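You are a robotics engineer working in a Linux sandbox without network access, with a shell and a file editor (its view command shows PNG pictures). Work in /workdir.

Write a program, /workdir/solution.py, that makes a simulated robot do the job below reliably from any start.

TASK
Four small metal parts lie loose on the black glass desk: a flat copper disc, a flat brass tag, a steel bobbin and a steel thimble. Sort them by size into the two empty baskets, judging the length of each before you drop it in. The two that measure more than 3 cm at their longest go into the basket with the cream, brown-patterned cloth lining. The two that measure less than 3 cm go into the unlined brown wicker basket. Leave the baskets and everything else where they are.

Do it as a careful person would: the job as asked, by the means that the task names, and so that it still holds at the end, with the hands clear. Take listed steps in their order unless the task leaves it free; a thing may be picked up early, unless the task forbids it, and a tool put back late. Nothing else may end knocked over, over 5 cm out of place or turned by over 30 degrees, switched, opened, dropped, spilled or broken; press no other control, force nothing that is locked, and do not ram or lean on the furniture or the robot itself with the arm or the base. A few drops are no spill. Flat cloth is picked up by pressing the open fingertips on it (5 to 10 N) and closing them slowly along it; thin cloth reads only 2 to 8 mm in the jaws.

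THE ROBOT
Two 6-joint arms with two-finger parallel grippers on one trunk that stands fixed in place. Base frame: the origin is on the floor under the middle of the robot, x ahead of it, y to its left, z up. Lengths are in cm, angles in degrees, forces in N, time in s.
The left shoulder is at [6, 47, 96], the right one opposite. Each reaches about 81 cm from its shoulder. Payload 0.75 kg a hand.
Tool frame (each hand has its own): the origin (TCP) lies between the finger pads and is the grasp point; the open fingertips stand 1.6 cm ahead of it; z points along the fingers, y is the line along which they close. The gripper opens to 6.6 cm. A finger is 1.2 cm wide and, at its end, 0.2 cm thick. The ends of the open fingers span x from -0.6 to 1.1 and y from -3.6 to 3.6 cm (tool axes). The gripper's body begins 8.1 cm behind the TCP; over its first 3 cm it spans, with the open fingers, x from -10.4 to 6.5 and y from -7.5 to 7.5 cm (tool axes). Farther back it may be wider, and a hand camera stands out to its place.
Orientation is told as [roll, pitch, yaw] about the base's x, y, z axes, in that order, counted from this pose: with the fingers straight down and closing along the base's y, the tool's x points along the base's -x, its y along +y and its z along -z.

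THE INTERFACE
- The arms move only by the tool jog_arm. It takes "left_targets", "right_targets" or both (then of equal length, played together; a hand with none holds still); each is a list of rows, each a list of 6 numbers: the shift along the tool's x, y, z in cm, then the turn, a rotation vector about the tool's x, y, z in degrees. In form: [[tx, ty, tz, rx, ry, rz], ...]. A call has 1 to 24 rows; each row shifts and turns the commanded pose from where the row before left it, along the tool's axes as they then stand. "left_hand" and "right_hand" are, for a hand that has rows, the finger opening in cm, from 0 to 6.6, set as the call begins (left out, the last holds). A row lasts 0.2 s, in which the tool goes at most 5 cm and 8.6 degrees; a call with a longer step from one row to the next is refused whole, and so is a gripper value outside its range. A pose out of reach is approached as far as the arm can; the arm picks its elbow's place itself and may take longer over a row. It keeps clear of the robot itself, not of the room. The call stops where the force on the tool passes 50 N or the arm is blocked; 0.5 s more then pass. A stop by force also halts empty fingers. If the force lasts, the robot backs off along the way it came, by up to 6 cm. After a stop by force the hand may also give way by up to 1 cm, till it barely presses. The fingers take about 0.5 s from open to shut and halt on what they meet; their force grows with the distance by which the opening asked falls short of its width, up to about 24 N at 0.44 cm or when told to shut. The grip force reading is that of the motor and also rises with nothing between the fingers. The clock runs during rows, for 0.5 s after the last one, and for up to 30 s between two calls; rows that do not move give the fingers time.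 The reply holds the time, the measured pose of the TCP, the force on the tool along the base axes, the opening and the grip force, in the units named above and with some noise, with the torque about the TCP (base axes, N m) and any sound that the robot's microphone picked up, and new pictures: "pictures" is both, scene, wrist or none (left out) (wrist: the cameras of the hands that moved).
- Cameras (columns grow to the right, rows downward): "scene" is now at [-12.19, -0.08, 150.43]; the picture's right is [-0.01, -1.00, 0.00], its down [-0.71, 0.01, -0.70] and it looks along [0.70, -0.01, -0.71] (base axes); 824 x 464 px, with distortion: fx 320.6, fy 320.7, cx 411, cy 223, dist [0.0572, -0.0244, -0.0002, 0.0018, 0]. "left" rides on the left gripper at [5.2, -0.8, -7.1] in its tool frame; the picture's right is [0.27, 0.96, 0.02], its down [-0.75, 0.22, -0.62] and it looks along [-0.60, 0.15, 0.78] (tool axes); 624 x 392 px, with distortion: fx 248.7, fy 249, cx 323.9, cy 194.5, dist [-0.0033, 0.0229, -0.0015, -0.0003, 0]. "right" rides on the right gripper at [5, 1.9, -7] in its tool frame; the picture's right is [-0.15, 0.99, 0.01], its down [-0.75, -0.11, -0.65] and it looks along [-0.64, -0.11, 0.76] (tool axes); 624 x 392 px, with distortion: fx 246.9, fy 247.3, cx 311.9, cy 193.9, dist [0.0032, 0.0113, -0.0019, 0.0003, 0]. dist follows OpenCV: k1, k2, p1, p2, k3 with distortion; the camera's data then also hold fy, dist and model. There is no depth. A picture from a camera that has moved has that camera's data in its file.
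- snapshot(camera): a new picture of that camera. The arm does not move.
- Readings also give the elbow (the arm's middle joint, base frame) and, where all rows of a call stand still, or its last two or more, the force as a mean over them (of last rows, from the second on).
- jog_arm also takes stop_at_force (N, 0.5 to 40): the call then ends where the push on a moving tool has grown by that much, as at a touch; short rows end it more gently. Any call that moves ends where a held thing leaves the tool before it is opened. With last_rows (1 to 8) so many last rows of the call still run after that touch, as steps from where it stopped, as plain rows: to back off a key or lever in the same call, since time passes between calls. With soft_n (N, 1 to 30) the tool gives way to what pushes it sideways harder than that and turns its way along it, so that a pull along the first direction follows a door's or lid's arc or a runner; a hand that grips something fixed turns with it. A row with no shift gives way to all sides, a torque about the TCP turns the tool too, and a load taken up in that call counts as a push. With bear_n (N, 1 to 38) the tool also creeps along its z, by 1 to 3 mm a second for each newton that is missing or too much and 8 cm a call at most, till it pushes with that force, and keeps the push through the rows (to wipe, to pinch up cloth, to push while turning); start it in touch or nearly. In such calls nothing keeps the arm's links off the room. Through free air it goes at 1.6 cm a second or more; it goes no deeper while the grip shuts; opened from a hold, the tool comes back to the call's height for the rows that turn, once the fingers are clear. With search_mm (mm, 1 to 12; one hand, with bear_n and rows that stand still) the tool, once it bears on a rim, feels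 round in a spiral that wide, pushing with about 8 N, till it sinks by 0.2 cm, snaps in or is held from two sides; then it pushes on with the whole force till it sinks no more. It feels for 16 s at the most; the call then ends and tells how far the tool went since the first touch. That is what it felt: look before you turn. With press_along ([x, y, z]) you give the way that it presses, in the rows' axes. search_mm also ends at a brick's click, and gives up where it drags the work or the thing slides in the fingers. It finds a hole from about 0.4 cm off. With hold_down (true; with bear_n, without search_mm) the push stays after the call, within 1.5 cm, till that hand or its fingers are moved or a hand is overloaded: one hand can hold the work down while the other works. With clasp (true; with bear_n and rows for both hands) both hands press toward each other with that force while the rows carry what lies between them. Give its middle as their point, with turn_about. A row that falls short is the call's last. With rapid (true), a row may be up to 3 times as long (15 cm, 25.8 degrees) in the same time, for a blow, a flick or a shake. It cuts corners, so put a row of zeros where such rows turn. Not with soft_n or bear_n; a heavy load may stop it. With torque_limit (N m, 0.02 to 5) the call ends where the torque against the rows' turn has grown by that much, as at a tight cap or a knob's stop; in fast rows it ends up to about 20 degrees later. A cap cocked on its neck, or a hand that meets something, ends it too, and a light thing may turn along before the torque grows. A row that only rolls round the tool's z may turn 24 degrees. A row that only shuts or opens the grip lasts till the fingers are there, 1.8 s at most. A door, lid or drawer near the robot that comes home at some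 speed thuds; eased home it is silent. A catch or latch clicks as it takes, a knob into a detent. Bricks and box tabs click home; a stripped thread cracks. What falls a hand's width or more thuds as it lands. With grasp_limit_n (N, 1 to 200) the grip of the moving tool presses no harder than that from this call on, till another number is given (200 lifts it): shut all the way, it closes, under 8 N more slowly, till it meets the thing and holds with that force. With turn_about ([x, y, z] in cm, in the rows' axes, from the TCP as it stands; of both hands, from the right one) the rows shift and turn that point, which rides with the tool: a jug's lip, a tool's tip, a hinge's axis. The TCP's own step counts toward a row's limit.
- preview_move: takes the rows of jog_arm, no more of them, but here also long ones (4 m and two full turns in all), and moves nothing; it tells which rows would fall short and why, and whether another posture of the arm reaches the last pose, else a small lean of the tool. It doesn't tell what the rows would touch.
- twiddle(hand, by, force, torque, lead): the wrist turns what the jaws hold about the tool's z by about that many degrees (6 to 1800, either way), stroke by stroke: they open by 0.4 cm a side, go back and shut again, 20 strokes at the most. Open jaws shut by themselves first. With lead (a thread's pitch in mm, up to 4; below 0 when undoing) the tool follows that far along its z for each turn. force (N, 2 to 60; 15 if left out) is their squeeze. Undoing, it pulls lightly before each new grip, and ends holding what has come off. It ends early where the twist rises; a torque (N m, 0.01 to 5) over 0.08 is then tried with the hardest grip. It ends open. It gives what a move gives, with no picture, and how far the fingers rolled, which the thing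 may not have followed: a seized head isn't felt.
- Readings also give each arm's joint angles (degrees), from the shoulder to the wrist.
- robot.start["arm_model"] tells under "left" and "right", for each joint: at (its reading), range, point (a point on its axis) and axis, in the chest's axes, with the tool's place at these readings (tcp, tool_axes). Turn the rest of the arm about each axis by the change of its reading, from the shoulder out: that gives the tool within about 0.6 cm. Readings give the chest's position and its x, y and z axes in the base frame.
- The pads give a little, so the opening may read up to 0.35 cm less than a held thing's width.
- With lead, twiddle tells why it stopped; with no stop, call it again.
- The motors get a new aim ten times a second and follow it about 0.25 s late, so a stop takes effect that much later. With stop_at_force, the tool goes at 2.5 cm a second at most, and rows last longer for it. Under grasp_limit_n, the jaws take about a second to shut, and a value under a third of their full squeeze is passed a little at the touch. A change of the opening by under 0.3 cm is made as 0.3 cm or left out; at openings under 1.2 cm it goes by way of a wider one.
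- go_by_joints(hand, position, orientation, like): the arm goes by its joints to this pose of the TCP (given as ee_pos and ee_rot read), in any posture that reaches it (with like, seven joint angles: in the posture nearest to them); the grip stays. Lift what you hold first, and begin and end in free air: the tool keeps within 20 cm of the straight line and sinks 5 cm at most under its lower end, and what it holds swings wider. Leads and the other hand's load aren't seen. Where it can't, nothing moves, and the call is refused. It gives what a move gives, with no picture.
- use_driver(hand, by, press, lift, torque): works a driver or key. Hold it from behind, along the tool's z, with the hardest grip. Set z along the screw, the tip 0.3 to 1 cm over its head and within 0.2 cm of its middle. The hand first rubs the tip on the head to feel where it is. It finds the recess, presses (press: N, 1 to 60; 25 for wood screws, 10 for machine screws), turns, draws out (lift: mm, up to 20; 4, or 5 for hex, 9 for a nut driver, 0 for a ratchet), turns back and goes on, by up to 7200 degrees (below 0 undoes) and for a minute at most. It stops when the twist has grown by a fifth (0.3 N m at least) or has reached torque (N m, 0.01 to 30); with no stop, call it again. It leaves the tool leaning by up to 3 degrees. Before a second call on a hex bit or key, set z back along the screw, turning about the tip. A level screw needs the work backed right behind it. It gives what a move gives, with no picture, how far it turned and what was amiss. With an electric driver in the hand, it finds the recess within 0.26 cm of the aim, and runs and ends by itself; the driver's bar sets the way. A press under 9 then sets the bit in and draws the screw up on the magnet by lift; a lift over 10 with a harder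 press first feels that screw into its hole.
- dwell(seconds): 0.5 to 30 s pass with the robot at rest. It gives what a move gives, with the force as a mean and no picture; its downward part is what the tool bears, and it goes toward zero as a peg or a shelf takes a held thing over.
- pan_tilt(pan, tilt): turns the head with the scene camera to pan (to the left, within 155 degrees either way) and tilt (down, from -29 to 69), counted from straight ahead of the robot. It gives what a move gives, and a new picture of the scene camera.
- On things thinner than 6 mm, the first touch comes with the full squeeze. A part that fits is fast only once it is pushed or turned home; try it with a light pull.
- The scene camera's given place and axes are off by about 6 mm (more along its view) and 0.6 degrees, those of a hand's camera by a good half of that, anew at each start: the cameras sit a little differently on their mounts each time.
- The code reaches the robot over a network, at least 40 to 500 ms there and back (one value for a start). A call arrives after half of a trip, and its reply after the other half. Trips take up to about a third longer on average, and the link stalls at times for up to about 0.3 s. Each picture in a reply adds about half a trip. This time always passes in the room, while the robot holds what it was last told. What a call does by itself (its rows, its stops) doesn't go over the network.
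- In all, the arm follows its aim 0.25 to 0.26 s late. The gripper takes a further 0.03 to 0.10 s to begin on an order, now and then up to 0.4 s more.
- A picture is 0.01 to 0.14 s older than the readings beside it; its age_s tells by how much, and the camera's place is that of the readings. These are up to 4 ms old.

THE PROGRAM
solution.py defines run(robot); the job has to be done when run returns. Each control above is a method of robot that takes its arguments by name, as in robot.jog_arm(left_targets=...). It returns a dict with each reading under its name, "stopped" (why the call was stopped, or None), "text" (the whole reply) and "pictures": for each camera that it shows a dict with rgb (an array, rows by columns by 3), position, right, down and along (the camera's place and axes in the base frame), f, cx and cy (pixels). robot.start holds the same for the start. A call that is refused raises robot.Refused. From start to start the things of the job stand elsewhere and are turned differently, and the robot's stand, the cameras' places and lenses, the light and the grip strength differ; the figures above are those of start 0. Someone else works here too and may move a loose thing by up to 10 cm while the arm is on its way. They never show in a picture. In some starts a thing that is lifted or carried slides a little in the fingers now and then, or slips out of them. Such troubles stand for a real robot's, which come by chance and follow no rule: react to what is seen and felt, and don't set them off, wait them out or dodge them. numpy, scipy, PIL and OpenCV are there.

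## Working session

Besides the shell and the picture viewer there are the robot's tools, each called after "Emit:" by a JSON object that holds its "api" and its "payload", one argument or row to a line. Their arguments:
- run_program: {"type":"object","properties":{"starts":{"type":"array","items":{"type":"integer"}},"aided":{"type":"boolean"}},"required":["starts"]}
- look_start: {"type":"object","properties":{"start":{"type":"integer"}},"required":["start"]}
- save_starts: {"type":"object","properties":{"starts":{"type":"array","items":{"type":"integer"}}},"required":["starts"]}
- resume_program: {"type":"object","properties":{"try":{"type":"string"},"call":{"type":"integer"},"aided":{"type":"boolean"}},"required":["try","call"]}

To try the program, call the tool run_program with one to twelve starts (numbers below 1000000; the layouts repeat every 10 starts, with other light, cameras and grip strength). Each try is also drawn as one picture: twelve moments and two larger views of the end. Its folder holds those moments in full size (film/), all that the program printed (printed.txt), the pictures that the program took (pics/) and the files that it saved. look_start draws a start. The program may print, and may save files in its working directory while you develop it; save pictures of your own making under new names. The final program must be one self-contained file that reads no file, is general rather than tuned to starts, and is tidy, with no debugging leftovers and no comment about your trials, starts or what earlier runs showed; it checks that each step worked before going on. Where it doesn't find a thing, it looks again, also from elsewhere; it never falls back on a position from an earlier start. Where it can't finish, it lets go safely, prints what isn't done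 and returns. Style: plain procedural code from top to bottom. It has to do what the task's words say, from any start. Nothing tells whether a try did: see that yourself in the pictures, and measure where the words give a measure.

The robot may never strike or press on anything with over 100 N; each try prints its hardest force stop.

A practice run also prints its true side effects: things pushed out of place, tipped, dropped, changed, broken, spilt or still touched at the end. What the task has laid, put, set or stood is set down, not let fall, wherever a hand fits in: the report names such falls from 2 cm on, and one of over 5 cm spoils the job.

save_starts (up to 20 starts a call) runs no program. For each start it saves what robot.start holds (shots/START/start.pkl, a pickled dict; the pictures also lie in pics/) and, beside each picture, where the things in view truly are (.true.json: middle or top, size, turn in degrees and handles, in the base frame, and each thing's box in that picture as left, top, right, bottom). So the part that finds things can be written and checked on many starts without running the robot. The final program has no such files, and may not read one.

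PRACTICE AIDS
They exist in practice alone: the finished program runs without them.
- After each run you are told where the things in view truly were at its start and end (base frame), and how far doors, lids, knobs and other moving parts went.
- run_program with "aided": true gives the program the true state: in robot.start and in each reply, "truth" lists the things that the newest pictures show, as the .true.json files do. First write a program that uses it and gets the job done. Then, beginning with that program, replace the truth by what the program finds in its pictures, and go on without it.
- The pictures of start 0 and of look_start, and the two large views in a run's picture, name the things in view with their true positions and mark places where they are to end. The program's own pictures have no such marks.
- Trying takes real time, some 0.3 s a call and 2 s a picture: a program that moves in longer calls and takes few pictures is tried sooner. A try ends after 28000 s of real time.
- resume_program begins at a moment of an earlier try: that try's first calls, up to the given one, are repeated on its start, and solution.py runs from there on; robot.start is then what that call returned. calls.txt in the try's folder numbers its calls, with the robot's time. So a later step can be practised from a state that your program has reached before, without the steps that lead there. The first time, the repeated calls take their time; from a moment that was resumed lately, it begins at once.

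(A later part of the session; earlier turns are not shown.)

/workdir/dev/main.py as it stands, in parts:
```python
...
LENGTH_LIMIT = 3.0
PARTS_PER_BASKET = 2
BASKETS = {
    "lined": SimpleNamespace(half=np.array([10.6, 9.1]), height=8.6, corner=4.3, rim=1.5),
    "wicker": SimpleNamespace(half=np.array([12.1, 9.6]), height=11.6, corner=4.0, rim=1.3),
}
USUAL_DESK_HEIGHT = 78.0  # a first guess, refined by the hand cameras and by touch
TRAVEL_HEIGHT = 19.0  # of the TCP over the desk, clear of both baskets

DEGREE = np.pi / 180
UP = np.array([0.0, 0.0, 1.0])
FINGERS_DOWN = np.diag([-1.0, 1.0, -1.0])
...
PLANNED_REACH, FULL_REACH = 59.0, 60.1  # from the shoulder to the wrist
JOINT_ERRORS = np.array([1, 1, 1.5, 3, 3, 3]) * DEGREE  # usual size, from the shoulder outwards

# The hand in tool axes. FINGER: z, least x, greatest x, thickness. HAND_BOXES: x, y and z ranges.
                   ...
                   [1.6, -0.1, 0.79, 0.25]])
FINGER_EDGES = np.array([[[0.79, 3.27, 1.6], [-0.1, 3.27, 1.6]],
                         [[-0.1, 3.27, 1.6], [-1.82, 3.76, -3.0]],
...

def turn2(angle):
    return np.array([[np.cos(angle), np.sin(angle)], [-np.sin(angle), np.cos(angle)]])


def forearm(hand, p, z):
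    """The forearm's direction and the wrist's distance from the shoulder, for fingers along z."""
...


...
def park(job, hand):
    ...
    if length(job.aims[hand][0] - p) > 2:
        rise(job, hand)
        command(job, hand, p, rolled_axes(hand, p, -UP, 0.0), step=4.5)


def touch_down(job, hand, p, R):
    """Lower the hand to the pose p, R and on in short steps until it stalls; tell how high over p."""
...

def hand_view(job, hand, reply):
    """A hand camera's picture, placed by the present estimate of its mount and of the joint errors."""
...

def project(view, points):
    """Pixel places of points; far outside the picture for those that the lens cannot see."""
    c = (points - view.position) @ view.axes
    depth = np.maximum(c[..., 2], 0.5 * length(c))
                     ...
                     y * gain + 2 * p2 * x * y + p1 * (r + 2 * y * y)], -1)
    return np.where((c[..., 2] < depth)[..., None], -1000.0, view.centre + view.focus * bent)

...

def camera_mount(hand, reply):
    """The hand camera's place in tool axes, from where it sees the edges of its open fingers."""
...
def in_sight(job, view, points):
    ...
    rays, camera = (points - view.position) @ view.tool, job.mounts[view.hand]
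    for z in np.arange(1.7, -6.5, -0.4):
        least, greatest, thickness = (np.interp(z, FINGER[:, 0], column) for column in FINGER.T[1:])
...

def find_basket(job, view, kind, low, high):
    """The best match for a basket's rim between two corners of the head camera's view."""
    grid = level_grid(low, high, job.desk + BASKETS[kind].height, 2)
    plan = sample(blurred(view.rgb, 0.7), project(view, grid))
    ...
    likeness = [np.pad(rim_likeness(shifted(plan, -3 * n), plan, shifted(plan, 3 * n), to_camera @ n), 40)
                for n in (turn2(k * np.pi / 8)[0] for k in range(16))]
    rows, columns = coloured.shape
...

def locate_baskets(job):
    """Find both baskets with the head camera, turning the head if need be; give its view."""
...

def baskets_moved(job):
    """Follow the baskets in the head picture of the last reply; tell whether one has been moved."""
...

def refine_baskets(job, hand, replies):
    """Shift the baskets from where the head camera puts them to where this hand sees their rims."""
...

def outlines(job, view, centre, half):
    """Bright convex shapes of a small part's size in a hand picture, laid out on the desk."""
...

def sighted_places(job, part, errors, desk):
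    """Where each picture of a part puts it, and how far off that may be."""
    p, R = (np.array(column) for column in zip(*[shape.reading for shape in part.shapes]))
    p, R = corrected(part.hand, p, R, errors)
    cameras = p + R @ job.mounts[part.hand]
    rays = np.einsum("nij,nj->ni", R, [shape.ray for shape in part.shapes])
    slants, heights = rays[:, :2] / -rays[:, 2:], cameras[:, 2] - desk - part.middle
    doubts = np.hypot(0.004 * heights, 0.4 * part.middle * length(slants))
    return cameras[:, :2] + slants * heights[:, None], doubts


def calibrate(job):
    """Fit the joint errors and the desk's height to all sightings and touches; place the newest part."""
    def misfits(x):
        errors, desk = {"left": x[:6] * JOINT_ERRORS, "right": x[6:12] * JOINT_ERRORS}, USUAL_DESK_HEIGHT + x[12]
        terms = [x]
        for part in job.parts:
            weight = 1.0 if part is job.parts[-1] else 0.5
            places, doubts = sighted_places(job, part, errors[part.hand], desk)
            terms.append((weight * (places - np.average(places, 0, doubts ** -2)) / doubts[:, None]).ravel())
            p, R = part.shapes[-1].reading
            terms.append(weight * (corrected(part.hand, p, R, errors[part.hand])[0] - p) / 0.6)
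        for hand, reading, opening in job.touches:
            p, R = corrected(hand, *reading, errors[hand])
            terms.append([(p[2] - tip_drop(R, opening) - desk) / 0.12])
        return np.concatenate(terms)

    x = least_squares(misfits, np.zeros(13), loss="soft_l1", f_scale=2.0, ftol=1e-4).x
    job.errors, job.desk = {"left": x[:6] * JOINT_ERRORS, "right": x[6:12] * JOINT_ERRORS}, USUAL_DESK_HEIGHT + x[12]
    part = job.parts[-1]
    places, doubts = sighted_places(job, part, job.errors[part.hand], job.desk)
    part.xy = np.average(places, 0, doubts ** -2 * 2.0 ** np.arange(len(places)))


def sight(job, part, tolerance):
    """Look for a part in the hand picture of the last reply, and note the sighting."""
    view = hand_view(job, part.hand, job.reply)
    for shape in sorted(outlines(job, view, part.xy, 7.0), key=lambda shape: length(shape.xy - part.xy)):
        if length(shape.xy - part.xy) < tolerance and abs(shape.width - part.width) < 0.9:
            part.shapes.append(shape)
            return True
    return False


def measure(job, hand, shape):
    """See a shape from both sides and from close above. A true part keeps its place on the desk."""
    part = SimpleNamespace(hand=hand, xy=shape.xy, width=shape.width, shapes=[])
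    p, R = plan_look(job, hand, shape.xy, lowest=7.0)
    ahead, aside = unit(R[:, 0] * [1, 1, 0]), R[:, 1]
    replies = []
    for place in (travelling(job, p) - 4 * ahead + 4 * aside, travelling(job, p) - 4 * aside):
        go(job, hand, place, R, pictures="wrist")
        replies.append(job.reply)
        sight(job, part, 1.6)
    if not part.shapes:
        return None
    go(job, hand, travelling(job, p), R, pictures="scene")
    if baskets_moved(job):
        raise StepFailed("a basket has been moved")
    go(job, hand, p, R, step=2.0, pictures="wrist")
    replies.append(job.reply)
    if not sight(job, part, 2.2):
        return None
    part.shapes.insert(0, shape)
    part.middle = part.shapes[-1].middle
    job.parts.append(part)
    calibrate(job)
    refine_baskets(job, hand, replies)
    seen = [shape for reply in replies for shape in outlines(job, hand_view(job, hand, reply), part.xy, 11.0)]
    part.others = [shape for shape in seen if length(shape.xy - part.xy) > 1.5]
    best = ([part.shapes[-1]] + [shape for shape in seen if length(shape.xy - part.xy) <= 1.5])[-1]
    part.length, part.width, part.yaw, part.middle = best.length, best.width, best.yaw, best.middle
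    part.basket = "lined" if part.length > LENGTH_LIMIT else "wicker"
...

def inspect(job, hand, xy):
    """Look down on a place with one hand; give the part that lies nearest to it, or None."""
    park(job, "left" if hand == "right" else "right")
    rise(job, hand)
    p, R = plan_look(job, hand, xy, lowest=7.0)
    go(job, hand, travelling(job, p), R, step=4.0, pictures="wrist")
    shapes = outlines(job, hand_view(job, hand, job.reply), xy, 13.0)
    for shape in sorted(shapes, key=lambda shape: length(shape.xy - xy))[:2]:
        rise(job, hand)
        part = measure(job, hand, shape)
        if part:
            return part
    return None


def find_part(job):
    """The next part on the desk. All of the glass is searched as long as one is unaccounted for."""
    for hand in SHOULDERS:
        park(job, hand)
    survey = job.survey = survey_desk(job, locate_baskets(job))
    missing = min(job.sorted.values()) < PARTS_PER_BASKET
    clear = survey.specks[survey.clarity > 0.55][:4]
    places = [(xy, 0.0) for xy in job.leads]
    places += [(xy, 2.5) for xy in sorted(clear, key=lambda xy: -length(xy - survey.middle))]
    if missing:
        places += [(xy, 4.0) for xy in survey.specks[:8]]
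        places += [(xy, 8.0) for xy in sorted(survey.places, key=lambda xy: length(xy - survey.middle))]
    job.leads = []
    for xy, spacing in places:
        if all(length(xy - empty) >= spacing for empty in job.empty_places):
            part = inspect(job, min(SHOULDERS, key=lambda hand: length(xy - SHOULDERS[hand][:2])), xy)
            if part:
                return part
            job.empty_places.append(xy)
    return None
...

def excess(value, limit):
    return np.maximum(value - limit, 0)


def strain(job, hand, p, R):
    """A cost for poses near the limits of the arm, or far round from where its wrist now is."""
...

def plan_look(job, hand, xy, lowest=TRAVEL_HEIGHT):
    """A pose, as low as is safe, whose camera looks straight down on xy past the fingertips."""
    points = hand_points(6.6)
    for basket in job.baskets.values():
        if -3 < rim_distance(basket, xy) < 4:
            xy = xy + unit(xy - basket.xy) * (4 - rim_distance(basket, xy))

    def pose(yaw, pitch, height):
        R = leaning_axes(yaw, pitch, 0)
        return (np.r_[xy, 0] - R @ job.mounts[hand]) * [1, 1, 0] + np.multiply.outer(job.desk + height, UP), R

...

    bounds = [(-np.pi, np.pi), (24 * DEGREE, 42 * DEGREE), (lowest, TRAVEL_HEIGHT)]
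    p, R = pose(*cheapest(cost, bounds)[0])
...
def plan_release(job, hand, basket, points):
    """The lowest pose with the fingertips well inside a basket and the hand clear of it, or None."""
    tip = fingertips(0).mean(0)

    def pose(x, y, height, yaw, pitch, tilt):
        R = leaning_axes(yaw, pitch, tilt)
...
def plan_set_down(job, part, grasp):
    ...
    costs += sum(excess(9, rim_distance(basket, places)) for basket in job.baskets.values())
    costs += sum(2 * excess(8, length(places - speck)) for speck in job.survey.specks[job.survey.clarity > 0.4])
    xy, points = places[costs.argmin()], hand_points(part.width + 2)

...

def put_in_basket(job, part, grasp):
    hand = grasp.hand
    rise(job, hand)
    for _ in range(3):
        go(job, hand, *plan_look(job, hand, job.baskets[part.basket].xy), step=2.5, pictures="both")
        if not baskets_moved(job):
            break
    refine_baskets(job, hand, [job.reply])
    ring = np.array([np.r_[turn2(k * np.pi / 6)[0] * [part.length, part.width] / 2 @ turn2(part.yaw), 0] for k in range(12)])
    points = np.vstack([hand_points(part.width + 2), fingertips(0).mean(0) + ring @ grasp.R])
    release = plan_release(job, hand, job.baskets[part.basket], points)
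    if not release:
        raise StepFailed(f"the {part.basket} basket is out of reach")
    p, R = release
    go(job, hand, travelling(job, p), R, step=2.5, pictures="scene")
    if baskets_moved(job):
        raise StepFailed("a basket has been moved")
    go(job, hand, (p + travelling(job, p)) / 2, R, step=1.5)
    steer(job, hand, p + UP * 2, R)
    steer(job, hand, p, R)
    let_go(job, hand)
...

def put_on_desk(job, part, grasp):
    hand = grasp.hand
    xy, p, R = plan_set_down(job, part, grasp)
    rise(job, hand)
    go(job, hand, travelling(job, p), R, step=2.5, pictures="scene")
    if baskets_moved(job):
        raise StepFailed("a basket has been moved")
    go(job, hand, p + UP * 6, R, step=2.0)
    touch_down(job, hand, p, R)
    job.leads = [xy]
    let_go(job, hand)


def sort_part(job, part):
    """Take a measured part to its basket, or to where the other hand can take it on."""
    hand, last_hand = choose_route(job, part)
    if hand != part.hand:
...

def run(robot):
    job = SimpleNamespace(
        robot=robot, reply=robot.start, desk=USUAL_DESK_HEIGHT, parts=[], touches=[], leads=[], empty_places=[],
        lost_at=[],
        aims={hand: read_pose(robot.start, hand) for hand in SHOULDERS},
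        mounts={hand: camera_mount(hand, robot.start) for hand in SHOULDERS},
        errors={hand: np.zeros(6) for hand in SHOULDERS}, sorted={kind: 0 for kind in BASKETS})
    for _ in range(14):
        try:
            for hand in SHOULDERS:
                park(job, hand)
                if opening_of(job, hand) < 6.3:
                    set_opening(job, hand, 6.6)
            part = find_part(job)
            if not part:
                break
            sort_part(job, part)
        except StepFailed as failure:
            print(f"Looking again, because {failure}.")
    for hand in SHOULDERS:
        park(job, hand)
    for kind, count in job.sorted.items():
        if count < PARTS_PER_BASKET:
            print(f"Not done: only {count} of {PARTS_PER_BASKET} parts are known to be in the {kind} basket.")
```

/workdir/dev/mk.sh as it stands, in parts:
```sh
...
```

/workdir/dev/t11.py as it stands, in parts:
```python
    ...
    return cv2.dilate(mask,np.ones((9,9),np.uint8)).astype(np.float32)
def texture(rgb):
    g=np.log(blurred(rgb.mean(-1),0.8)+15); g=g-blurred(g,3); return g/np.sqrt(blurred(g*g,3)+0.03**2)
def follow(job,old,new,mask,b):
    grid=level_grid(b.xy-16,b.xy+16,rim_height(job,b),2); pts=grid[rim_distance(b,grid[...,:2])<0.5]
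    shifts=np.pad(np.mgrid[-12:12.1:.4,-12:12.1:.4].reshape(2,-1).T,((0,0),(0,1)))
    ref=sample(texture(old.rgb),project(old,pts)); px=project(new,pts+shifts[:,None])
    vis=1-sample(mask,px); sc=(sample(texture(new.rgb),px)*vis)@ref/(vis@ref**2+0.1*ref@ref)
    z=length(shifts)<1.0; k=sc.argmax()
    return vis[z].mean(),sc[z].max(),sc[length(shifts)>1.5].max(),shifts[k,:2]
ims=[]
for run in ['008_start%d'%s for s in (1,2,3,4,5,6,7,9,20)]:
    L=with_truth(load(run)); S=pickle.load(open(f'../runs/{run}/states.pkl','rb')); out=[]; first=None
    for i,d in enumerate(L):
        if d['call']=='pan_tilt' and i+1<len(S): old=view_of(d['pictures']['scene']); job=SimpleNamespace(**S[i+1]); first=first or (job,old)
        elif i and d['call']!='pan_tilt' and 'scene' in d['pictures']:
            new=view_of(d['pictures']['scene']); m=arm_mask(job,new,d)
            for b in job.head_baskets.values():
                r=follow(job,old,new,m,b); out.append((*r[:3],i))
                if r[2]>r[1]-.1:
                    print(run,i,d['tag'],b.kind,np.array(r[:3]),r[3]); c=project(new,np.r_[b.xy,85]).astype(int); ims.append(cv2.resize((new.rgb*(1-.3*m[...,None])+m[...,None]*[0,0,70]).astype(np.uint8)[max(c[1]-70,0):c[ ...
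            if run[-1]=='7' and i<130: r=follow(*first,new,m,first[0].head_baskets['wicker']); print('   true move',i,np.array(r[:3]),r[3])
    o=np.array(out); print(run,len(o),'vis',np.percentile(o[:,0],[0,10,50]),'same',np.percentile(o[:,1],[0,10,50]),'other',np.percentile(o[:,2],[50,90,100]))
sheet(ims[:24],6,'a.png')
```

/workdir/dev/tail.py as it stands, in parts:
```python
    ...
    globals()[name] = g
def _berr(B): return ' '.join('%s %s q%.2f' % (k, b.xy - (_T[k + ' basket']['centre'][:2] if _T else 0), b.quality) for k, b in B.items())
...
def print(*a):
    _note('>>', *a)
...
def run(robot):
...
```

```bash
cd /workdir/dev && cat > t10a.py <<'E'
from tools import *
from main import *
D=[]
for run,i in [('005_start%d'%s,3) for s in range(20,30)]+[('006_start%d'%s,3) for s in list(range(30,40))+[6,46]]+[('008_start%d'%s,None) for s in (1,2,3,4,5,7,8,9)]:
    L=with_truth(load(run)[:6]); i=i or [k for k,d in enumerate(L) if d['call']=='pan_tilt'][0]
    d=L[i]; T=d['T']; job=SimpleNamespace(desk=T['lined basket']['foot_top_z'][0]); view=view_of(d['pictures']['scene'])
    job.baskets={k:find_basket(job,view,k,(20,-105),(105,105)) for k in BASKETS}; D.append((run,job,view,T,survey_desk(job,view)))
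pickle.dump(D,open('heads.pkl','wb'))
E
python t10a.py; cat > t10.py <<'E'
from tools import *
from main import *
np.set_printoptions(linewidth=200,suppress=True,precision=2)
def head_place(job,view,part):
    grid=level_grid(part.xy-9,part.xy+9.01,job.desk+part.middle,8)
    plan=np.sqrt(sample(view.rgb,project(view,grid))+10)
    local=(level_grid((-5,-5),(5.01,5.01),0,8)[...,:2])@turn2(part.yaw).T
    q=np.abs(local)-[(part.length-part.width)/2,0]; dist=corner_distance(q[...,0],q[...,1])-part.width/2
    shape=np.clip(0.5-dist/0.6,0,1).astype(np.float32); mask=(dist<1.2).astype(np.float32)
    shape=(shape-shape.sum()/mask.sum())*mask; shape/=np.linalg.norm(shape)
    f=lambda im,k: cv2.filter2D(im,-1,k)[40:-40,40:-40]
    fit=(f(plan,shape)**2).sum(-1)/((f(plan**2,mask)-f(plan,mask)**2/mask.sum()).sum(-1)+0.5*mask.sum())
    return grid[40:-40,40:-40].reshape(-1,3)[fit.argmax()],fit.max()
E1={k:[] for k in BASKETS};E4={k:[] for k in BASKETS}; RES={}
for run,job,view,T,sv in pickle.load(open('heads.pkl','rb')):
    obs=[]
    for n in ('thimble','steel bobbin','copper disc','brass fob'):
        if n not in T: continue
        t=T[n]; part=SimpleNamespace(xy=np.array(t['centre'][:2]),length=t['size'][0],width=t['size'][1],yaw=t['yaw']*DEGREE,middle=1.1 if n[0] in 'ts' else .25)
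        X,q=head_place(job,view,part)
        if q>.35: obs.append((unit(X-view.position),np.r_[part.xy,X[2]],q,n,X[:2]-part.xy))
    def hit(x,ray,z):
        o=view.position+view.axes@(x[:3]*[.4,.4,.9]); r=Rotation.from_rotvec(x[3:]*.6*DEGREE).apply(ray); return (o+r*(z-o[2])/r[2])[:2]
    for sub in [[o] for o in obs]+[obs]:
        x=least_squares(lambda x:np.r_[x,np.concatenate([(hit(x,r,X[2])-X[:2])/(.15+.2*(X[2]-job.desk)) for r,X,c,n,_ in sub])],np.zeros(6)).x
        for k,b in job.baskets.items():
            z=rim_height(job,b)-.3; e=hit(x,np.r_[b.xy,z]-view.position,z-.2)-T[k+' basket']['centre'][:2]
            (E4 if sub is obs else E1)[k].append(e)
    for r,X,c,n,_ in obs: RES.setdefault(n,[]).append(hit(x,r,X[2])-X[:2])
    print(run[9:],' '.join('%s%.2f%s'%(o[3][:2],o[2],o[4].round(1)) for o in obs),E4['lined'][-1].round(1),E4['wicker'][-1].round(1))
for k in BASKETS:
    for E in (E1,E4): e=np.array(E[k]); print(k,len(e),e.mean(0),e.std(0),np.percentile(length(e),[50,90,100]))
for n in RES: print(n,len(RES[n]),np.mean(RES[n],0),np.std(RES[n],0))
E
python t10.py
cat > t12.py <<'E'
from tools import *
from main import *
import re
np.set_printoptions(linewidth=200,suppress=True,precision=2)
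for run in ['008_start%d'%s for s in (1,2,3,4,5,6,7,9,20)]+['007_start0']:
    L=with_truth(load(run)); S=pickle.load(open(f'../runs/{run}/states.pkl','rb')); o=[]
    for l in open(f'../runs/{run}/notes.txt'):
        m=re.match(r'\s*(\d+) inspect \w+ \[.*?\] ([a-z ]+) \[(.*?)\]',l)
        if m:
            i=int(m[1]); T=L[i]['T']; xy=np.array(T[m[2]]['centre'][:2]); e=np.array(m[3].split(),float)
            for k,b in S[i+1]['baskets'].items():
                t=T[k+' basket']; tb=SimpleNamespace(kind=k,xy=np.array(t['centre'][:2]),yaw=(t['yaw']+90*(t['size'][1]>t['size'][0]))*DEGREE,size=max(t['size'])/2/BASKETS[k].half[0])
                if rim_distance(tb,xy)<9: o.append('%s-%s %.1f: %.2f (head %.2f)'%(m[2][:2],k[0],rim_distance(tb,xy),rim_distance(b,xy+e)-rim_distance(tb,xy),rim_distance(S[i+1]['head_baskets'][k],xy+e)-rim_distance(tb,xy)))
    print(run,' | '.join(o))
E
python t12.py
```

```text
20 th0.56[-1.2  0.4] st0.77[-1.8  0. ] co0.70[-1.9  0.1] br0.75[-2.  0.] [0.3 0.4] [ 0.4 -0.1]
21 th0.66[ 2.  -0.1] st0.86[ 1.  -0.4] co0.74[ 0.9 -0.1] br0.78[ 0.9 -0.1] [-0.2 -0.1] [-0.3  0.1]
22 th0.53[-0.2 -0.2] st0.75[-1.1 -0.4] co0.62[-0.6 -0.2] br0.70[-1.  -0.4] [0.5 0. ] [-0.1  0.2]
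23 th0.41[ 0.8 -0.2] st0.84[-0.1 -0.4] br0.79[ 0.  -0.4] [-0.2 -0.2] [-0.2  0.2]
24 th0.54[0.5 0.4] st0.72[-0.1  0.4] co0.64[-0.2  0.4] br0.81[0.1 0.2] [-0.1 -0.2] [-0.2  0.4]
25 th0.68[ 0.6 -0.1] st0.79[-0.2 -0.4] co0.73[-0.4 -0.1] br0.77[-0.2 -0.1] [0.1 0.6] [0.  0.1]
26 st0.76[-1.8 -0.1] co0.71[-0.9  1.1] [0.2 1.1] [1.  1.4]
27 th0.66[1.6 3.1] st0.78[1.2 2.8] co0.74[1.2 2.8] br0.78[1.1 2.8] [-0.1 -0.3] [-0.   0.4]
28 th0.64[0.9 0.8] st0.78[0.2 0.5] co0.68[0.1 0.6] br0.75[0.2 0.9] [-0.1 -0.2] [-0.2  0.3]
29 th0.74[1.2 0.9] st0.79[0.1 0.5] co0.76[0.1 0.5] br0.79[0.1 0.9] [ 0.1 -0.1] [-0.3  0.2]
30 th0.73[-0.2  0.1] st0.84[-1.  -0.1] co0.79[-1.  -0.1] [0.1 0.2] [0.1 0.2]
31 th0.67[0.5 0.4] st0.85[-0.1  0.1] co0.80[-0.2  0. ] br0.78[-0.1  0.2] [-0.1  0.1] [-0.1  0.4]
32 th0.55[0.6 1.4] st0.75[0.  1.1] co0.48[0.1 1. ] br0.72[0.2 1.3] [ 0.1 -0.4] [-0.1 -0.1]
33 th0.68[ 1.9 -0.4] st0.76[ 0.6 -0.4] br0.85[ 0.6 -0.4] [-0.5 -0.5] [-0.3  0.7]
34 th0.58[2.  0.5] st0.72[0.5 0.4] co0.77[0.9 0.4] br0.84[1.  0.6] [-0.3 -0.1] [-0.2  0.3]
35 th0.53[0.2 0.1] st0.79[-0.2  0. ] co0.65[-0.6  0. ] br0.69[-0.5 -0.5] [0.3 0.3] [-0.3  0.4]
36 st0.83[-0.6 -0.5] co0.53[0.8 1.1] [0.5 1. ] [0.7 1.1]
37 th0.69[-0.2  1. ] st0.79[-1.1  0.8] co0.74[-0.9  0.9] br0.82[-0.9  0.8] [0.1 0.2] [-0.2  0.2]
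38 th0.79[1.4 0.9] st0.84[0.8 0.7] co0.75[0.5 0.8] br0.80[0.6 0.9] [-0.1 -0.1] [-0.3  0.5]
39 th0.43[0.9 1. ] st0.78[0.6 0.9] co0.77[0.5 0.9] br0.68[0.4 0.9] [-0.3 -0.3] [-0.2  0.3]
6 st0.78[-0.9  0.2] co0.50[0.1 1.2] [0.2 1.3] [0.9 1.5]
46 st0.78[-1.2 -1.6] co0.59[-0.6 -1.1] [0.1 1.3] [0.7 1.8]
1 th0.63[0.9 0.1] st0.67[0.2 0.1] co0.80[0.4 0. ] br0.78[0.6 0.1] [-0.1 -0.2] [-0.4  0.2]
2 th0.68[1.  0.6] st0.68[0.4 0.4] co0.76[0.1 0. ] br0.77[0.6 0.4] [0.2 0.2] [0.1 0.6]
3 th0.57[3.5 1.6] st0.76[1.6 1.2] br0.80[1.8 1.1] [-0.4 -0.2] [-0.5  0.6]
4 th0.63[ 1.5 -0.2] st0.88[ 0.2 -0.1] co0.81[ 0.4 -0.4] br0.69[ 0.5 -0.2] [ 0.3 -0.1] [-0.5  0.3]
5 th0.67[2.6 0.2] st0.75[1.5 0.1] co0.74[1.9 0.2] br0.85[1.9 0.1] [-0. -0.] [-0.7  0.4]
7 st0.73[0.4 0.6] co0.73[0.4 0.6] br0.73[0.6 0.6] [ 0.4 -0. ] [0.  0.1]
8 th0.59[ 0.2 -0.5] st0.83[-0.2 -0.4] co0.67[-0.2 -0.5] br0.73[ 0.  -0.5] [ 0.1 -0.2] [-0.3  0.3]
9 th0.65[0.  0.9] st0.80[-0.4  0.6] co0.81[-0.5  0.5] br0.81[-0.8  0.6] [-0.2  0.2] [-0.1  0.5]
lined 107 [0.08 0.19] [0.62 0.55] [0.51 0.98 3.89]
lined 30 [0.03 0.13] [0.25 0.47] [0.3  1.12 1.32]
wicker 107 [0.   0.32] [0.58 0.34] [0.51 1.06 2.41]
wicker 30 [-0.05  0.45] [0.4  0.44] [0.4  1.35 1.91]
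thimble 25 [0.51 0.09] [0.15 0.06]
steel bobbin 30 [-0.18 -0.07] [0.2  0.24]
copper disc 27 [-0.08 -0.01] [0.11 0.09]
brass fob 25 [-0.03  0.01] [0.09 0.08]
008_start1 th-w 5.2: -0.72 (head -0.66)
008_start2 co-l 6.8: -0.48 (head 0.86)
008_start3 
008_start4 co-w 8.9: -0.61 (head -0.33) | th-l 6.1: -1.12 (head -1.17)
008_start5 
008_start6 
008_start7 th-l 7.6: -0.28 (head 0.67) | th-l 7.6: -0.22 (head 0.82)
008_start9 th-w 6.2: -1.23 (head -1.56)
008_start20 th-w 3.3: -0.39 (head -2.08)
007_start0 th-w 3.3: -0.59 (head -0.58)
```

```bash
cd /workdir/dev && cp main.py old/main_008.py && cat > ed.py <<'E'
import re
class Src:
    def __init__(s,f='/workdir/dev/main.py'): s.f=f; s.t=open(f).read()
    def fn(s,name,new=''):
        m=re.search(r'^def %s\(.*?\n(?=\n\n|\Z)(\n\n)?'%name,s.t,re.S|re.M); assert m,name
        s.t=s.t[:m.start()]+(new.strip('\n')+'\n'+(m[1] or '') if new else '')+s.t[m.end():]
    def rep(s,a,b):
        assert s.t.count(a)==1,(s.t.count(a),a); s.t=s.t.replace(a,b)
    def save(s): open(s.f,'w').write(s.t)
E
python - <<'E'
from ed import Src
s=Src()
s.rep('''JOINT_ERRORS = np.array([1, 1, 1.5, 3, 3, 3]) * DEGREE  # usual size, from the shoulder outwards
''','''
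# Usual errors: of the joint readings from the shoulder out, and of the head camera's place and axes.
JOINT_ERRORS = np.array([1, 1, 1.5, 3, 3, 3]) * DEGREE
USUAL_ERRORS = {"left": JOINT_ERRORS, "right": JOINT_ERRORS, "head": np.r_[0.5, 0.5, 0.9, [0.6 * DEGREE] * 3]}
''')
s.fn('hand_view','''
def head_camera(position, axes, errors):
    return position + axes @ errors[:3], axes @ Rotation.from_rotvec(errors[3:]).as_matrix()


def head_view(job, reply):
    """A head picture, placed by the present estimate of that camera's errors."""
    view = view_of(reply["pictures"]["scene"])
    view.reading = view.position, view.axes
    view.position, view.axes = head_camera(*view.reading, job.errors["head"])
    return view


def hand_view(job, hand, reply):
    """A hand picture, placed by the present estimate of the camera's mount and the joint errors."""
    view = view_of(reply["pictures"][hand])
    view.hand, view.opening, view.reading = hand, reply[hand + "_gripper_width"], read_pose(reply, hand)
    p, view.tool = corrected(hand, *view.reading, job.errors[hand])
    view.position = p + view.tool @ job.mounts[hand]
    view.axes = view.tool @ view.reading[1].T @ view.axes
    return view


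def at_height(origin, ray, z):
    """Where a ray passes the height z."""
    return origin[..., :2] + ray[..., :2] * (z - origin[..., 2:]) / ray[..., 2:]
''')
s.fn('camera_mount','''
def fit_camera_mount(job, hand):
    """Place a hand's camera in tool axes by where all its pictures so far show the open fingers' edges."""
    p, R = read_pose(job.reply, hand)
    view = view_of(job.reply["pictures"][hand])
    view.position, view.axes = R.T @ (view.position - p), R.T @ view.axes
    job.finger_pictures[hand] += np.array([edge_directions(view.rgb, sigma) for sigma in (2.5, 1.2)])
    coarse, fine = job.finger_pictures[hand]
    edges = np.vstack([FINGER_EDGES, FINGER_EDGES * [1, -1, 1]])
    points = np.linspace(edges[:, 0], edges[:, 1], 12)
    dx, dy = unit(project(view, points[2:]) - project(view, points[:-2])).reshape(-1, 2).T
    wanted, points = np.c_[dx * dx - dy * dy, 2 * dx * dy], points[1:-1].reshape(-1, 3)

    def agreement(shift, image=fine):
        return (sample(image, project(view, points - shift[..., None, :])) * wanted).sum(-1).mean(-1)

    shifts = np.mgrid[-0.9:0.91:0.1, -0.9:0.91:0.1, -1.8:1.81:0.2].reshape(3, -1).T @ view.axes.T
    shift, _ = maximise(agreement, shifts[agreement(shifts, coarse).argmax()], [0.08] * 3)
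    job.mounts[hand] = view.position + shift


def look(job, hand, p, R):
    """Take a picture from a pose, with the fingers open."""
    go(job, hand, p, R, pictures="wrist")
    fit_camera_mount(job, hand)
    return job.reply
''')
s.rep("for z in np.arange(1.7, -6.5, -0.4):","for z in np.arange(1.7, -6.5, -0.2):")
s.fn('locate_baskets','''
def texture(rgb):
    """A picture's fine pattern, freed of brightness and contrast."""
    shade = np.log(blurred(rgb.mean(-1), 0.8) + 15)
    shade -= blurred(shade, 3)
    return shade / np.sqrt(blurred(shade ** 2, 3) + 0.001)


def basket_top(job, basket):
    return np.r_[basket.xy, rim_height(job, basket)]


def locate_baskets(job):
    """Find both baskets with the head camera, turning the head if need be, and note how they look."""
    pan, tilt = job.robot.start["head pan, tilt"]
    for aside, lower in ((0, 0), (0, 10), (25, 0), (-25, 0), (55, 0), (-55, 0)):
        job.overview = job.robot.pan_tilt(pan=pan + aside, tilt=min(tilt + lower, 69))
        view = head_view(job, job.overview)
        found = {kind: find_basket(job, view, kind) for kind in BASKETS}
        apart = length(found["lined"].xy - found["wicker"].xy) > 16
        if apart and min(basket.quality for basket in found.values()) > 0.65:
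            break
    else:
        raise StepFailed("the two baskets were not found")
    grid = level_grid((-16, -16), (16, 16), 0, 2)
    for basket in found.values():
        basket.ray = (basket_top(job, basket) - view.position) @ view.axes
        basket.patch = grid[rim_distance(basket, basket.xy + grid[..., :2]) < 0.5]
        basket.pattern = sample(texture(view.rgb), project(view, basket_top(job, basket) + basket.patch))
    job.baskets = found


def arm_shadow(view, reply):
    """The pixels of a head picture that the robot's own arms cover."""
    shadow = np.zeros(view.rgb.shape[:2], np.float32)
    joint = 4.5 * unit(np.delete(np.mgrid[-1:2, -1:2, -1:2].reshape(3, -1).T, 13, axis=0))
    for hand, shoulder in SHOULDERS.items():
        p, R = read_pose(reply, hand)
        elbow, wrist = joint + reply[hand + "_elbow"], joint + p - WRIST_TO_TCP * R[:, 2]
        for link in (np.r_[joint + shoulder, elbow], np.r_[elbow, wrist], p + hand_points(6.6) @ R.T):
            pixels = project(view, link).astype(np.int32)
            if (pixels > UNSEEN).any():
                cv2.fillConvexPoly(shadow, cv2.convexHull(pixels[pixels[:, 0] > UNSEEN]), 1)
    return shadow
''')
s.rep("-1000.0, view.centre","UNSEEN, view.centre")
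s.rep("DEGREE = np.pi / 180\n","UNSEEN = -1000.0  # the pixel place of a point that a lens cannot see\n\nDEGREE = np.pi / 180\n")
s.t=s.t.replace("both baskets\n\nUNSEEN","both baskets\nUNSEEN")
s.rep('''    """Pixel places of points; far outside the picture for those that the lens cannot see."""\n''','')
s.rep('''def find_basket(job, view, kind, low, high):
    """The best match for a basket's rim between two corners of the head camera's view."""
    grid = level_grid(low, high,''','''def find_basket(job, view, kind):
    """The best match for a basket's rim and colour in a head picture, anywhere near the arms."""
    grid = level_grid((20, -105), (105, 105),''')
s.fn('baskets_moved','''
def follow_baskets(job):
    """Find the baskets' patterns in the last reply's head picture; break off if one has been moved."""
    view = head_view(job, job.reply)
    free = 1 - arm_shadow(view, job.reply)
    image = np.dstack([texture(view.rgb) * free, free])
    shifts = level_grid((-12, -12), (12, 12), 0, 2.5).reshape(-1, 3)
    for basket in job.baskets.values():
        tops = basket_top(job, basket) + shifts
        seen = sample(image, project(view, tops[:, None] + basket.patch))
        match = seen[..., 0] @ basket.pattern / ((seen[..., 1] + 0.1) @ basket.pattern ** 2)
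        if match.max() > max(0.5, match[length(shifts) < 1].max() + 0.1):
            basket.xy, basket.ray = tops[match.argmax(), :2], (tops[match.argmax()] - view.position) @ view.axes
            raise StepFailed(f"the {basket.kind} basket has been moved")
''')
s.fn('refine_baskets')
s.fn('survey_desk','''
def survey_desk(job):
    """From the head picture: specks that may be parts, boldest first, and a grid of places on the glass."""
    view = head_view(job, job.overview)
    grid = level_grid((24, -105), (85, 105), job.desk + 0.4, 4)
    xy, pixels = grid[..., :2], project(view, grid)
    middle = np.mean([basket.xy for basket in job.baskets.values()], axis=0)
    near = (length(xy - middle) < 55) & (np.min([length(xy - s[:2]) for s in SHOULDERS.values()], axis=0) < 80)
    shown = (sample(np.ones(view.rgb.shape[:2], np.float32), pixels) > 0.9) & (basket_gap(job, view, grid) > 0.3)
    plan = blurred(sample(view.rgb, pixels), 1.6)
    ground = cv2.medianBlur(plan.round().astype(np.uint8), 33).astype(np.float32)
    glass = shown & (np.ptp(ground, axis=-1) < 28 + 0.2 * ground.max(-1))
    shade = np.log(plan + 15)
    contrast = length(shade - np.log(ground + 15))
    all_round = np.sort([length(shade - shifted(shade, 13.6 * n)) for n in compass(16)], axis=0)[1]
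    clarity = blurred(np.minimum(all_round, contrast) * shown * np.where(glass, 1, 0.3), 1.6)
    peaks = near & (clarity > 0.28) & (clarity == cv2.dilate(clarity, np.ones((17, 17), np.uint8)))
    order = np.argsort(-blurred(clarity, 6)[peaks])
    margins = cv2.distanceTransform(np.pad(glass, 1).astype(np.uint8), cv2.DIST_L2, 5)[1:-1, 1:-1] / 4
    places = (glass & near)[::6, ::6]
    return SimpleNamespace(specks=xy[peaks][order], clear_specks=xy[peaks][order][clarity[peaks][order] > 0.5],
                           middle=middle, places=xy[::6, ::6][places], margins=margins[::6, ::6][places])
''')
s.rep("def forearm(",'''def compass(count):
    """Level directions, evenly spread."""
    return turn2(np.arange(count) * 2 * np.pi / count)[0].T


def forearm(''')
s.rep("for n in (turn2(k * np.pi / 8)[0] for k in range(16))]","for n in compass(16)]")
s.fn('outlines','''
def convex_blobs(image, per_cm):
    """Contours of bright convex patches of a small part's area, each with a rank for its boldness."""
    shade = np.log(blurred(image, 1.0) + 10)
    for level in np.arange(3.3, 5.55, 0.06):
        for contour in cv2.findContours((shade > level).astype(np.uint8), cv2.RETR_LIST, cv2.CHAIN_APPROX_NONE)[0]:
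            area = -cv2.contourArea(contour, oriented=True)
            if 1.4 < area / per_cm ** 2 < 24 and area > 0.85 * cv2.contourArea(cv2.convexHull(contour)):
                edge = contour[:, 0]
                outward = unit(edge - edge.mean(0) + 1e-6) * 0.15 * per_cm
                contrast = np.percentile(sample(shade, edge - outward) - sample(shade, edge + outward), 25)
                if contrast > 0.18 and 2 < edge.min() and edge.max() < len(image) - 4:
                    yield contrast * area ** 0.75, edge


def outlines(job, view, centre, half):
    """Shapes near a place on the desk that a hand picture shows whole: bright, or brass or copper red."""
    per_cm, z = 16, job.desk + 0.6
    grid = level_grid(centre - half, centre + half, z, per_cm)
    plan = sample(view.rgb, project(view, grid))
    blobs = list(convex_blobs(plan.max(-1), per_cm))
    blobs += [(rank / 4, edge) for rank, edge in convex_blobs(excess(plan[..., 0], plan[..., 2]) + 15, per_cm)]
    shapes = []
    for _, edge in sorted(blobs, key=lambda blob: -blob[0]):
        border = grid[edge[:, 1], edge[:, 0]]
        xy, sides, angle = cv2.minAreaRect(border[:, :2].astype(np.float32))
        if min(sides) > 1.2 and max(sides) < 7.5 and all(length(shape.xy - xy) > 1.6 for shape in shapes):
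            shapes.append(SimpleNamespace(
                xy=np.array(xy), length=max(sides), width=min(sides), border=border,
                yaw=(angle + 90 * (sides[1] > sides[0])) * DEGREE, middle=0.25 if max(sides) > LENGTH_LIMIT else 1.1,
                reading=view.reading, ray=(np.r_[xy, z] - view.position) @ view.tool))
    return [shape for shape in shapes
            if in_sight(job, view, shape.border).all() and basket_gap(job, view, shape.border).mean() > -0.5]


def head_sighting(job, part):
    """The head camera's reading and its ray to the best match for a measured part, or None."""
    view = head_view(job, job.overview)
    grid = level_grid(part.xy - 8.5, part.xy + 8.51, job.desk + part.middle, 8)
    plan = np.sqrt(sample(view.rgb, project(view, grid)) + 10)
    q = np.abs(level_grid((-5, -5), (5.01, 5.01), 0, 8)[..., :2] @ turn2(part.yaw).T)
    distance = corner_distance(q[..., 0] - (part.length - part.width) / 2, q[..., 1]) - part.width / 2
    body, window = np.clip(0.5 - distance / 0.6, 0, 1), 1.0 * (distance < 1.2)
    body = (body - body.sum() / window.sum()) * window

    def filtered(image, kernel):
        return cv2.filter2D(image, -1, kernel)[40:-40, 40:-40]

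    spread = (filtered(plan ** 2, window) - filtered(plan, window) ** 2 / window.sum()).sum(-1)
    match = (filtered(plan, body) ** 2).sum(-1) / (body ** 2).sum() / (spread + 0.5 * window.sum())
    best = grid[40:-40, 40:-40].reshape(-1, 3)[match.argmax()]
    if match.max() < 0.45 or np.abs(best[:2] - part.xy).max() > 3.4:
        return None
    return view.reading, (best - view.position) @ view.axes
''')
s.fn('sighted_places','''
def sighted_places(job, part, errors, desk):
    """Where each hand picture of a part puts it, and how far off that may be."""
    p, R = (np.array(column) for column in zip(*[shape.reading for shape in part.shapes]))
    p, R = corrected(part.hand, p, R, errors[part.hand])
    cameras = p + R @ job.mounts[part.hand]
    rays = np.einsum("nij,nj->ni", R, [shape.ray for shape in part.shapes])
    doubts = np.hypot(0.004 * (cameras[:, 2] - desk), 0.4 * part.middle * length(rays[:, :2]) / rays[:, 2])
    return at_height(cameras, rays, desk + part.middle), doubts
''')
s.fn('calibrate','''
def calibrate(job):
    """Fit the robot's errors and the desk's height to all sightings and touches, and place things anew."""
    def unpack(x):
        errors = {name: usual * share for (name, usual), share in zip(USUAL_ERRORS.items(), x[1:].reshape(3, 6))}
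        return errors, USUAL_DESK_HEIGHT + x[0]

    def misfits(x):
        errors, desk = unpack(x)
        terms, middles = [x], []
        for part in job.parts:
            weight = 1.0 if part is job.parts[-1] else 0.5
            places, doubts = sighted_places(job, part, errors, desk)
            middles.append(np.average(places, 0, doubts ** -2))
            terms.append((weight * (places - middles[-1]) / doubts[:, None]).ravel())
            p, R = part.shapes[-1].reading
            terms.append(weight * (corrected(part.hand, p, R, errors[part.hand])[0] - p) / 0.6)
            if part.same_as_last:
                terms.append((middles[-1] - middles[-2]) / 0.2)
            if part.from_head:
                position, axes = head_camera(*part.from_head[0], errors["head"])
                seen_at = at_height(position, axes @ part.from_head[1], desk + part.middle)
                terms.append((seen_at - middles[-1]) / (0.7 * part.middle))
        for hand, reading, opening in job.touches:
            p, R = corrected(hand, *reading, errors[hand])
            terms.append([(p[2] - tip_drop(R, opening) - desk) / 0.12])
        return np.concatenate(terms)

    job.errors, job.desk = unpack(least_squares(misfits, np.zeros(19), loss="soft_l1", f_scale=2.0, ftol=1e-4).x)
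    places, doubts = sighted_places(job, job.parts[-1], job.errors, job.desk)
    job.parts[-1].xy = np.average(places, 0, doubts ** -2 * 2.0 ** np.arange(len(places)))
    view = head_view(job, job.overview)
    for basket in job.baskets.values():
        basket.xy = at_height(view.position, view.axes @ basket.ray, rim_height(job, basket))
''')
s.fn('measure','''
def measure(job, hand, shape):
    """See a shape from both sides and from close above. A true part keeps its place; a reflection does not."""
    part = SimpleNamespace(hand=hand, xy=shape.xy, width=shape.width, shapes=[shape])
    p, R = plan_look(job, hand, shape.xy)
    ahead, aside = unit(R.T[:2] * [1, 1, 0])
    high, replies = travelling(job, p), []
    for place, tolerance in ((high - 4 * ahead + 3.5 * aside, 1.6), (high - 3.5 * aside, 1.6), (p, 2.2)):
        if place is p:
            go(job, hand, high, R, pictures="scene")
            follow_baskets(job)
        replies.append(look(job, hand, place, R))
        sight(job, part, tolerance)
        if len(part.shapes) < len(replies):
            return None
    take_size(part, part.shapes[-1])
    part.from_head = head_sighting(job, part)
    part.same_as_last = any(last.hand != hand and length(last.xy - part.xy) < 3.5 for last in job.untouched)
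    job.parts.append(part)
    job.untouched = [part]
    calibrate(job)
    seen = [shape for reply in replies for shape in outlines(job, hand_view(job, hand, reply), part.xy, 11.0)]
    part.others = [shape for shape in seen if length(shape.xy - part.xy) > 1.5]
    for shape in seen:
        if length(shape.xy - part.xy) < 0.5:
            take_size(part, shape)
    return part
''')
s.rep("def measure(",'''def take_size(part, shape):
    part.length, part.width, part.yaw, part.middle = shape.length, shape.width, shape.yaw, shape.middle
    part.basket = "lined" if part.length > LENGTH_LIMIT else "wicker"


def setbacks_at(job, xy):
    return sum(length(xy - place) < 2.0 for place in job.setbacks)


def measure(''')
s.fn('inspect','''
def inspect(job, hand, xy):
    """Look down on a place with one hand; give the part that lies nearest to it, or None."""
    park(job, "left" if hand == "right" else "right")
    rise(job, hand)
    p, R = plan_look(job, hand, xy)
    shapes = outlines(job, hand_view(job, hand, look(job, hand, travelling(job, p), R)), xy, 13.0)
    shapes = [shape for shape in shapes if setbacks_at(job, shape.xy) < TRIES_PER_PLACE]
    for shape in sorted(shapes, key=lambda shape: length(shape.xy - xy))[:2]:
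        rise(job, hand)
        part = measure(job, hand, shape)
        if part:
            return part
    return None
''')
s.rep("PARTS_PER_BASKET = 2\n","PARTS_PER_BASKET = 2\nTRIES_PER_PLACE = 4\nROUNDS = 20\n")
s.fn('find_part','''
def find_part(job):
    """The next part on the desk. All of the glass is searched as long as one is unaccounted for."""
    locate_baskets(job)
    survey = job.survey = survey_desk(job)
    places = [(xy, 0.0) for xy in job.leads]
    places += [(xy, 2.5) for xy in sorted(survey.clear_specks[:5], key=lambda xy: setbacks_at(job, xy))]
    if min(job.put.values()) < PARTS_PER_BASKET:
        places += [(xy, 4.0) for xy in survey.specks[:10]]
        places += [(xy, 8.0) for xy in sorted(survey.places, key=lambda xy: length(xy - survey.middle))]
    job.leads = []
    for xy, spacing in places:
        if all(length(xy - empty) >= spacing for empty in job.empty_places):
            part = inspect(job, min(SHOULDERS, key=lambda hand: length(xy - SHOULDERS[hand][:2])), xy)
            if part:
                return part
            job.empty_places.append(xy)
    return None
''')
s.fn('excess')
s.rep("def turn2(",'''def excess(value, limit):
    return np.maximum(value - limit, 0)


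def turn2(''')
s.rep("def plan_look(job, hand, xy, lowest=TRAVEL_HEIGHT):","def plan_look(job, hand, xy):")
s.rep("straight down on xy past the fingertips","straight down on xy between the fingertips")
s.rep("        R = leaning_axes(yaw, pitch, 0)\n","        R = leaning_axes(yaw, pitch, np.arcsin(job.mounts[hand][1] / 10))\n")
s.rep("(lowest, TRAVEL_HEIGHT)","(7.5, TRAVEL_HEIGHT)")
s.rep("if -3 < rim_distance(basket, xy) < 4:\n            xy = xy + unit(xy - basket.xy) * (4 - rim_distance(basket, xy))","xy = xy + unit(xy - basket.xy) * excess(4, rim_distance(basket, xy))")
s.rep('''    rise(job, hand)
    go(job, hand, travelling(job, grip_position(job, part, R, part.xy)), R)
    set_opening(job, hand, part.width + 2)
    lost_before = any(length(part.xy - xy) < 1.0 for xy in job.lost_at)
''','''    rise(job, hand)
    go(job, hand, travelling(job, grip_position(job, part, R, part.xy)), R)
    set_opening(job, hand, part.width + 2)
''')
s.rep('''        if baskets_moved(job):
            raise StepFailed("a basket has been moved")
        if not still_there(job, part) and not lost_before:
            job.lost_at.append(part.xy)
            raise StepFailed("the part no longer shows where it was")
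''','''        follow_baskets(job)
        if not still_there(job, part) and not setbacks_at(job, part.xy):
            raise StepFailed("the part no longer shows where it was")
    job.untouched = []
''')
s.fn('put_in_basket','''
def put_in_basket(job, part, grasp):
    """Carry the held part over its basket, lower it as far as the hand fits in, and let go."""
    hand, basket = grasp.hand, job.baskets[part.basket]
    ring = np.pad(compass(12) * [part.length / 2, part.width / 2] @ turn2(part.yaw), ((0, 0), (0, 1)))
    release = plan_release(job, hand, basket, np.r_[hand_points(part.width + 2), TIP + ring @ grasp.R])
    if not release:
        raise StepFailed(f"the {part.basket} basket is out of reach")
    p, R = release
    rise(job, hand)
    go(job, hand, travelling(job, p), R, step=2.5)
    for move, z in ((steer, rim_height(job, basket) + 4), (steer, p[2] + 2.5)):
        move(job, hand, np.r_[p[:2], z], R, pictures="scene")
        follow_baskets(job)
    steer(job, hand, p, R)
    if not holding(job, hand):
        raise StepFailed("the part has left the fingers")
    let_go(job, hand)
    job.put[part.basket] += 1
''')
s.fn('put_on_desk','''
def put_on_desk(job, part, grasp):
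    """Stand the held part where both hands reach it."""
    hand = grasp.hand
    xy, p, R = plan_set_down(job, part, grasp)
    rise(job, hand)
    go(job, hand, travelling(job, p), R, step=2.5)
    go(job, hand, p + UP * 12, R, step=2.0, pictures="scene")
    follow_baskets(job)
    go(job, hand, p + UP * 5, R, step=2.0)
    if touch_down(job, hand, p, R) > 0.8:
        job.setbacks.append(xy)
        raise StepFailed("the fingers met something above the desk")
    job.leads = [xy]
    let_go(job, hand)
''')
s.rep('''    costs += sum(2 * excess(8, length(places - speck)) for speck in job.survey.specks[job.survey.clarity > 0.4])
''','''    costs += sum(2 * excess(7, length(places - taken)) for taken in [*job.survey.clear_specks, *job.setbacks])
''')
s.t=s.t.replace("    tip = fingertips(0).mean(0)\n\n","").replace("R @ tip","R @ TIP")
s.rep("FINGER_EDGES = np","TIP = np.array([0.35, 0.0, 1.6])\nFINGER_EDGES = np")
s.fn('sort_part','''
def deliver(job, part, grasp, to_basket):
    """Put the held part into its basket, or else on the desk. Note where it went if it slips out."""
    hand, basket = grasp.hand, job.baskets[part.basket]
    for put in [put_in_basket] * (3 if to_basket else 0) + [put_on_desk] * 3:
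        try:
            return put(job, part, grasp)
        except StepFailed as failure:
            print(f"Carrying was broken off: {failure}.")
            if not holding(job, hand):
                break
    else:
        set_opening(job, hand, part.width + 2)
    p, R = true_pose(job, hand)
    tip = p + R @ TIP
    if rim_distance(basket, tip[:2]) > -3.5:
        job.leads, job.empty_places = [tip[:2]], []
    elif tip[2] < rim_height(job, basket):
        job.put[part.basket] += 1
    else:
        job.slipped_in[part.basket] += 1
        job.empty_places = []


def sort_part(job, part):
    """Take a measured part to its basket, or to where the other hand can take it on."""
    try:
        hand, last_hand = choose_route(job, part)
        if hand != part.hand:
            again = inspect(job, hand, part.xy)
            if not again or not again.same_as_last:
                raise StepFailed("the part no longer shows where it was")
            part = again
        print(f"A part measures {part.length:.1f} cm, so it belongs in the {part.basket} basket.")
        grasp = plan_grasp(job, hand, part)
        pick_up(job, part, grasp)
    except StepFailed:
        job.setbacks.append(part.xy)
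        raise
    deliver(job, part, grasp, hand == last_hand)
''')
s.fn('run','''
def run(robot):
    job = SimpleNamespace(
        robot=robot, reply=robot.start, aims={hand: read_pose(robot.start, hand) for hand in SHOULDERS},
        desk=USUAL_DESK_HEIGHT, errors={name: np.zeros(6) for name in USUAL_ERRORS},
        mounts={}, finger_pictures=dict.fromkeys(SHOULDERS, 0), parts=[], untouched=[], touches=[],
        leads=[], empty_places=[], setbacks=[], put=dict.fromkeys(BASKETS, 0), slipped_in=dict.fromkeys(BASKETS, 0))
    for hand in SHOULDERS:
        fit_camera_mount(job, hand)
    searches_left = 2
    for _ in range(ROUNDS):
        try:
            for hand in SHOULDERS:
                park(job, hand)
                if opening_of(job, hand) < 6.3:
                    set_opening(job, hand, 6.6)
            part = find_part(job)
            if part:
                sort_part(job, part)
                continue
        except StepFailed as failure:
            print(f"Looking again: {failure}.")
            continue
        searches_left -= 1
        job.empty_places = []
        if not searches_left or all(job.put[kind] + job.slipped_in[kind] >= PARTS_PER_BASKET for kind in BASKETS):
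            break
    for hand in SHOULDERS:
        park(job, hand)
    for kind, count in job.put.items():
        if count + job.slipped_in[kind] < PARTS_PER_BASKET:
            print(f"Not done: only {count} of {PARTS_PER_BASKET} parts are known to be in the {kind} basket.")
''')
s.save()
t=Src('/workdir/dev/tail.py')
import re
t.t=re.sub(r"_wrap\('refine_baskets'.*\n","",t.t); t.t=re.sub(r"_wrap\('baskets_moved'.*\n","",t.t)
t.rep("o.width, len(o.others))","o.width, len(o.others), bool(o.from_head), _berr(job.baskets))")
t.rep("job.sorted","job.put"); t.rep(" q%.2f' % (k, b.xy - (_T[k + ' basket']['centre'][:2] if _T else 0), b.quality)"," q%.2f' % (k[0], (b.xy - (_T[k + ' basket']['centre'][:2] if _T else 0)).round(1), b.quality)")
t.rep("_print(*a)","_print(a[0][:900 if 'File' in a[0] else 85])")
t.save()
E
sh mk.sh; python -m pyflakes main.py 2>&1 | head
```

```text
1035 dev/main.py
python3.13: No module named pyflakes
```

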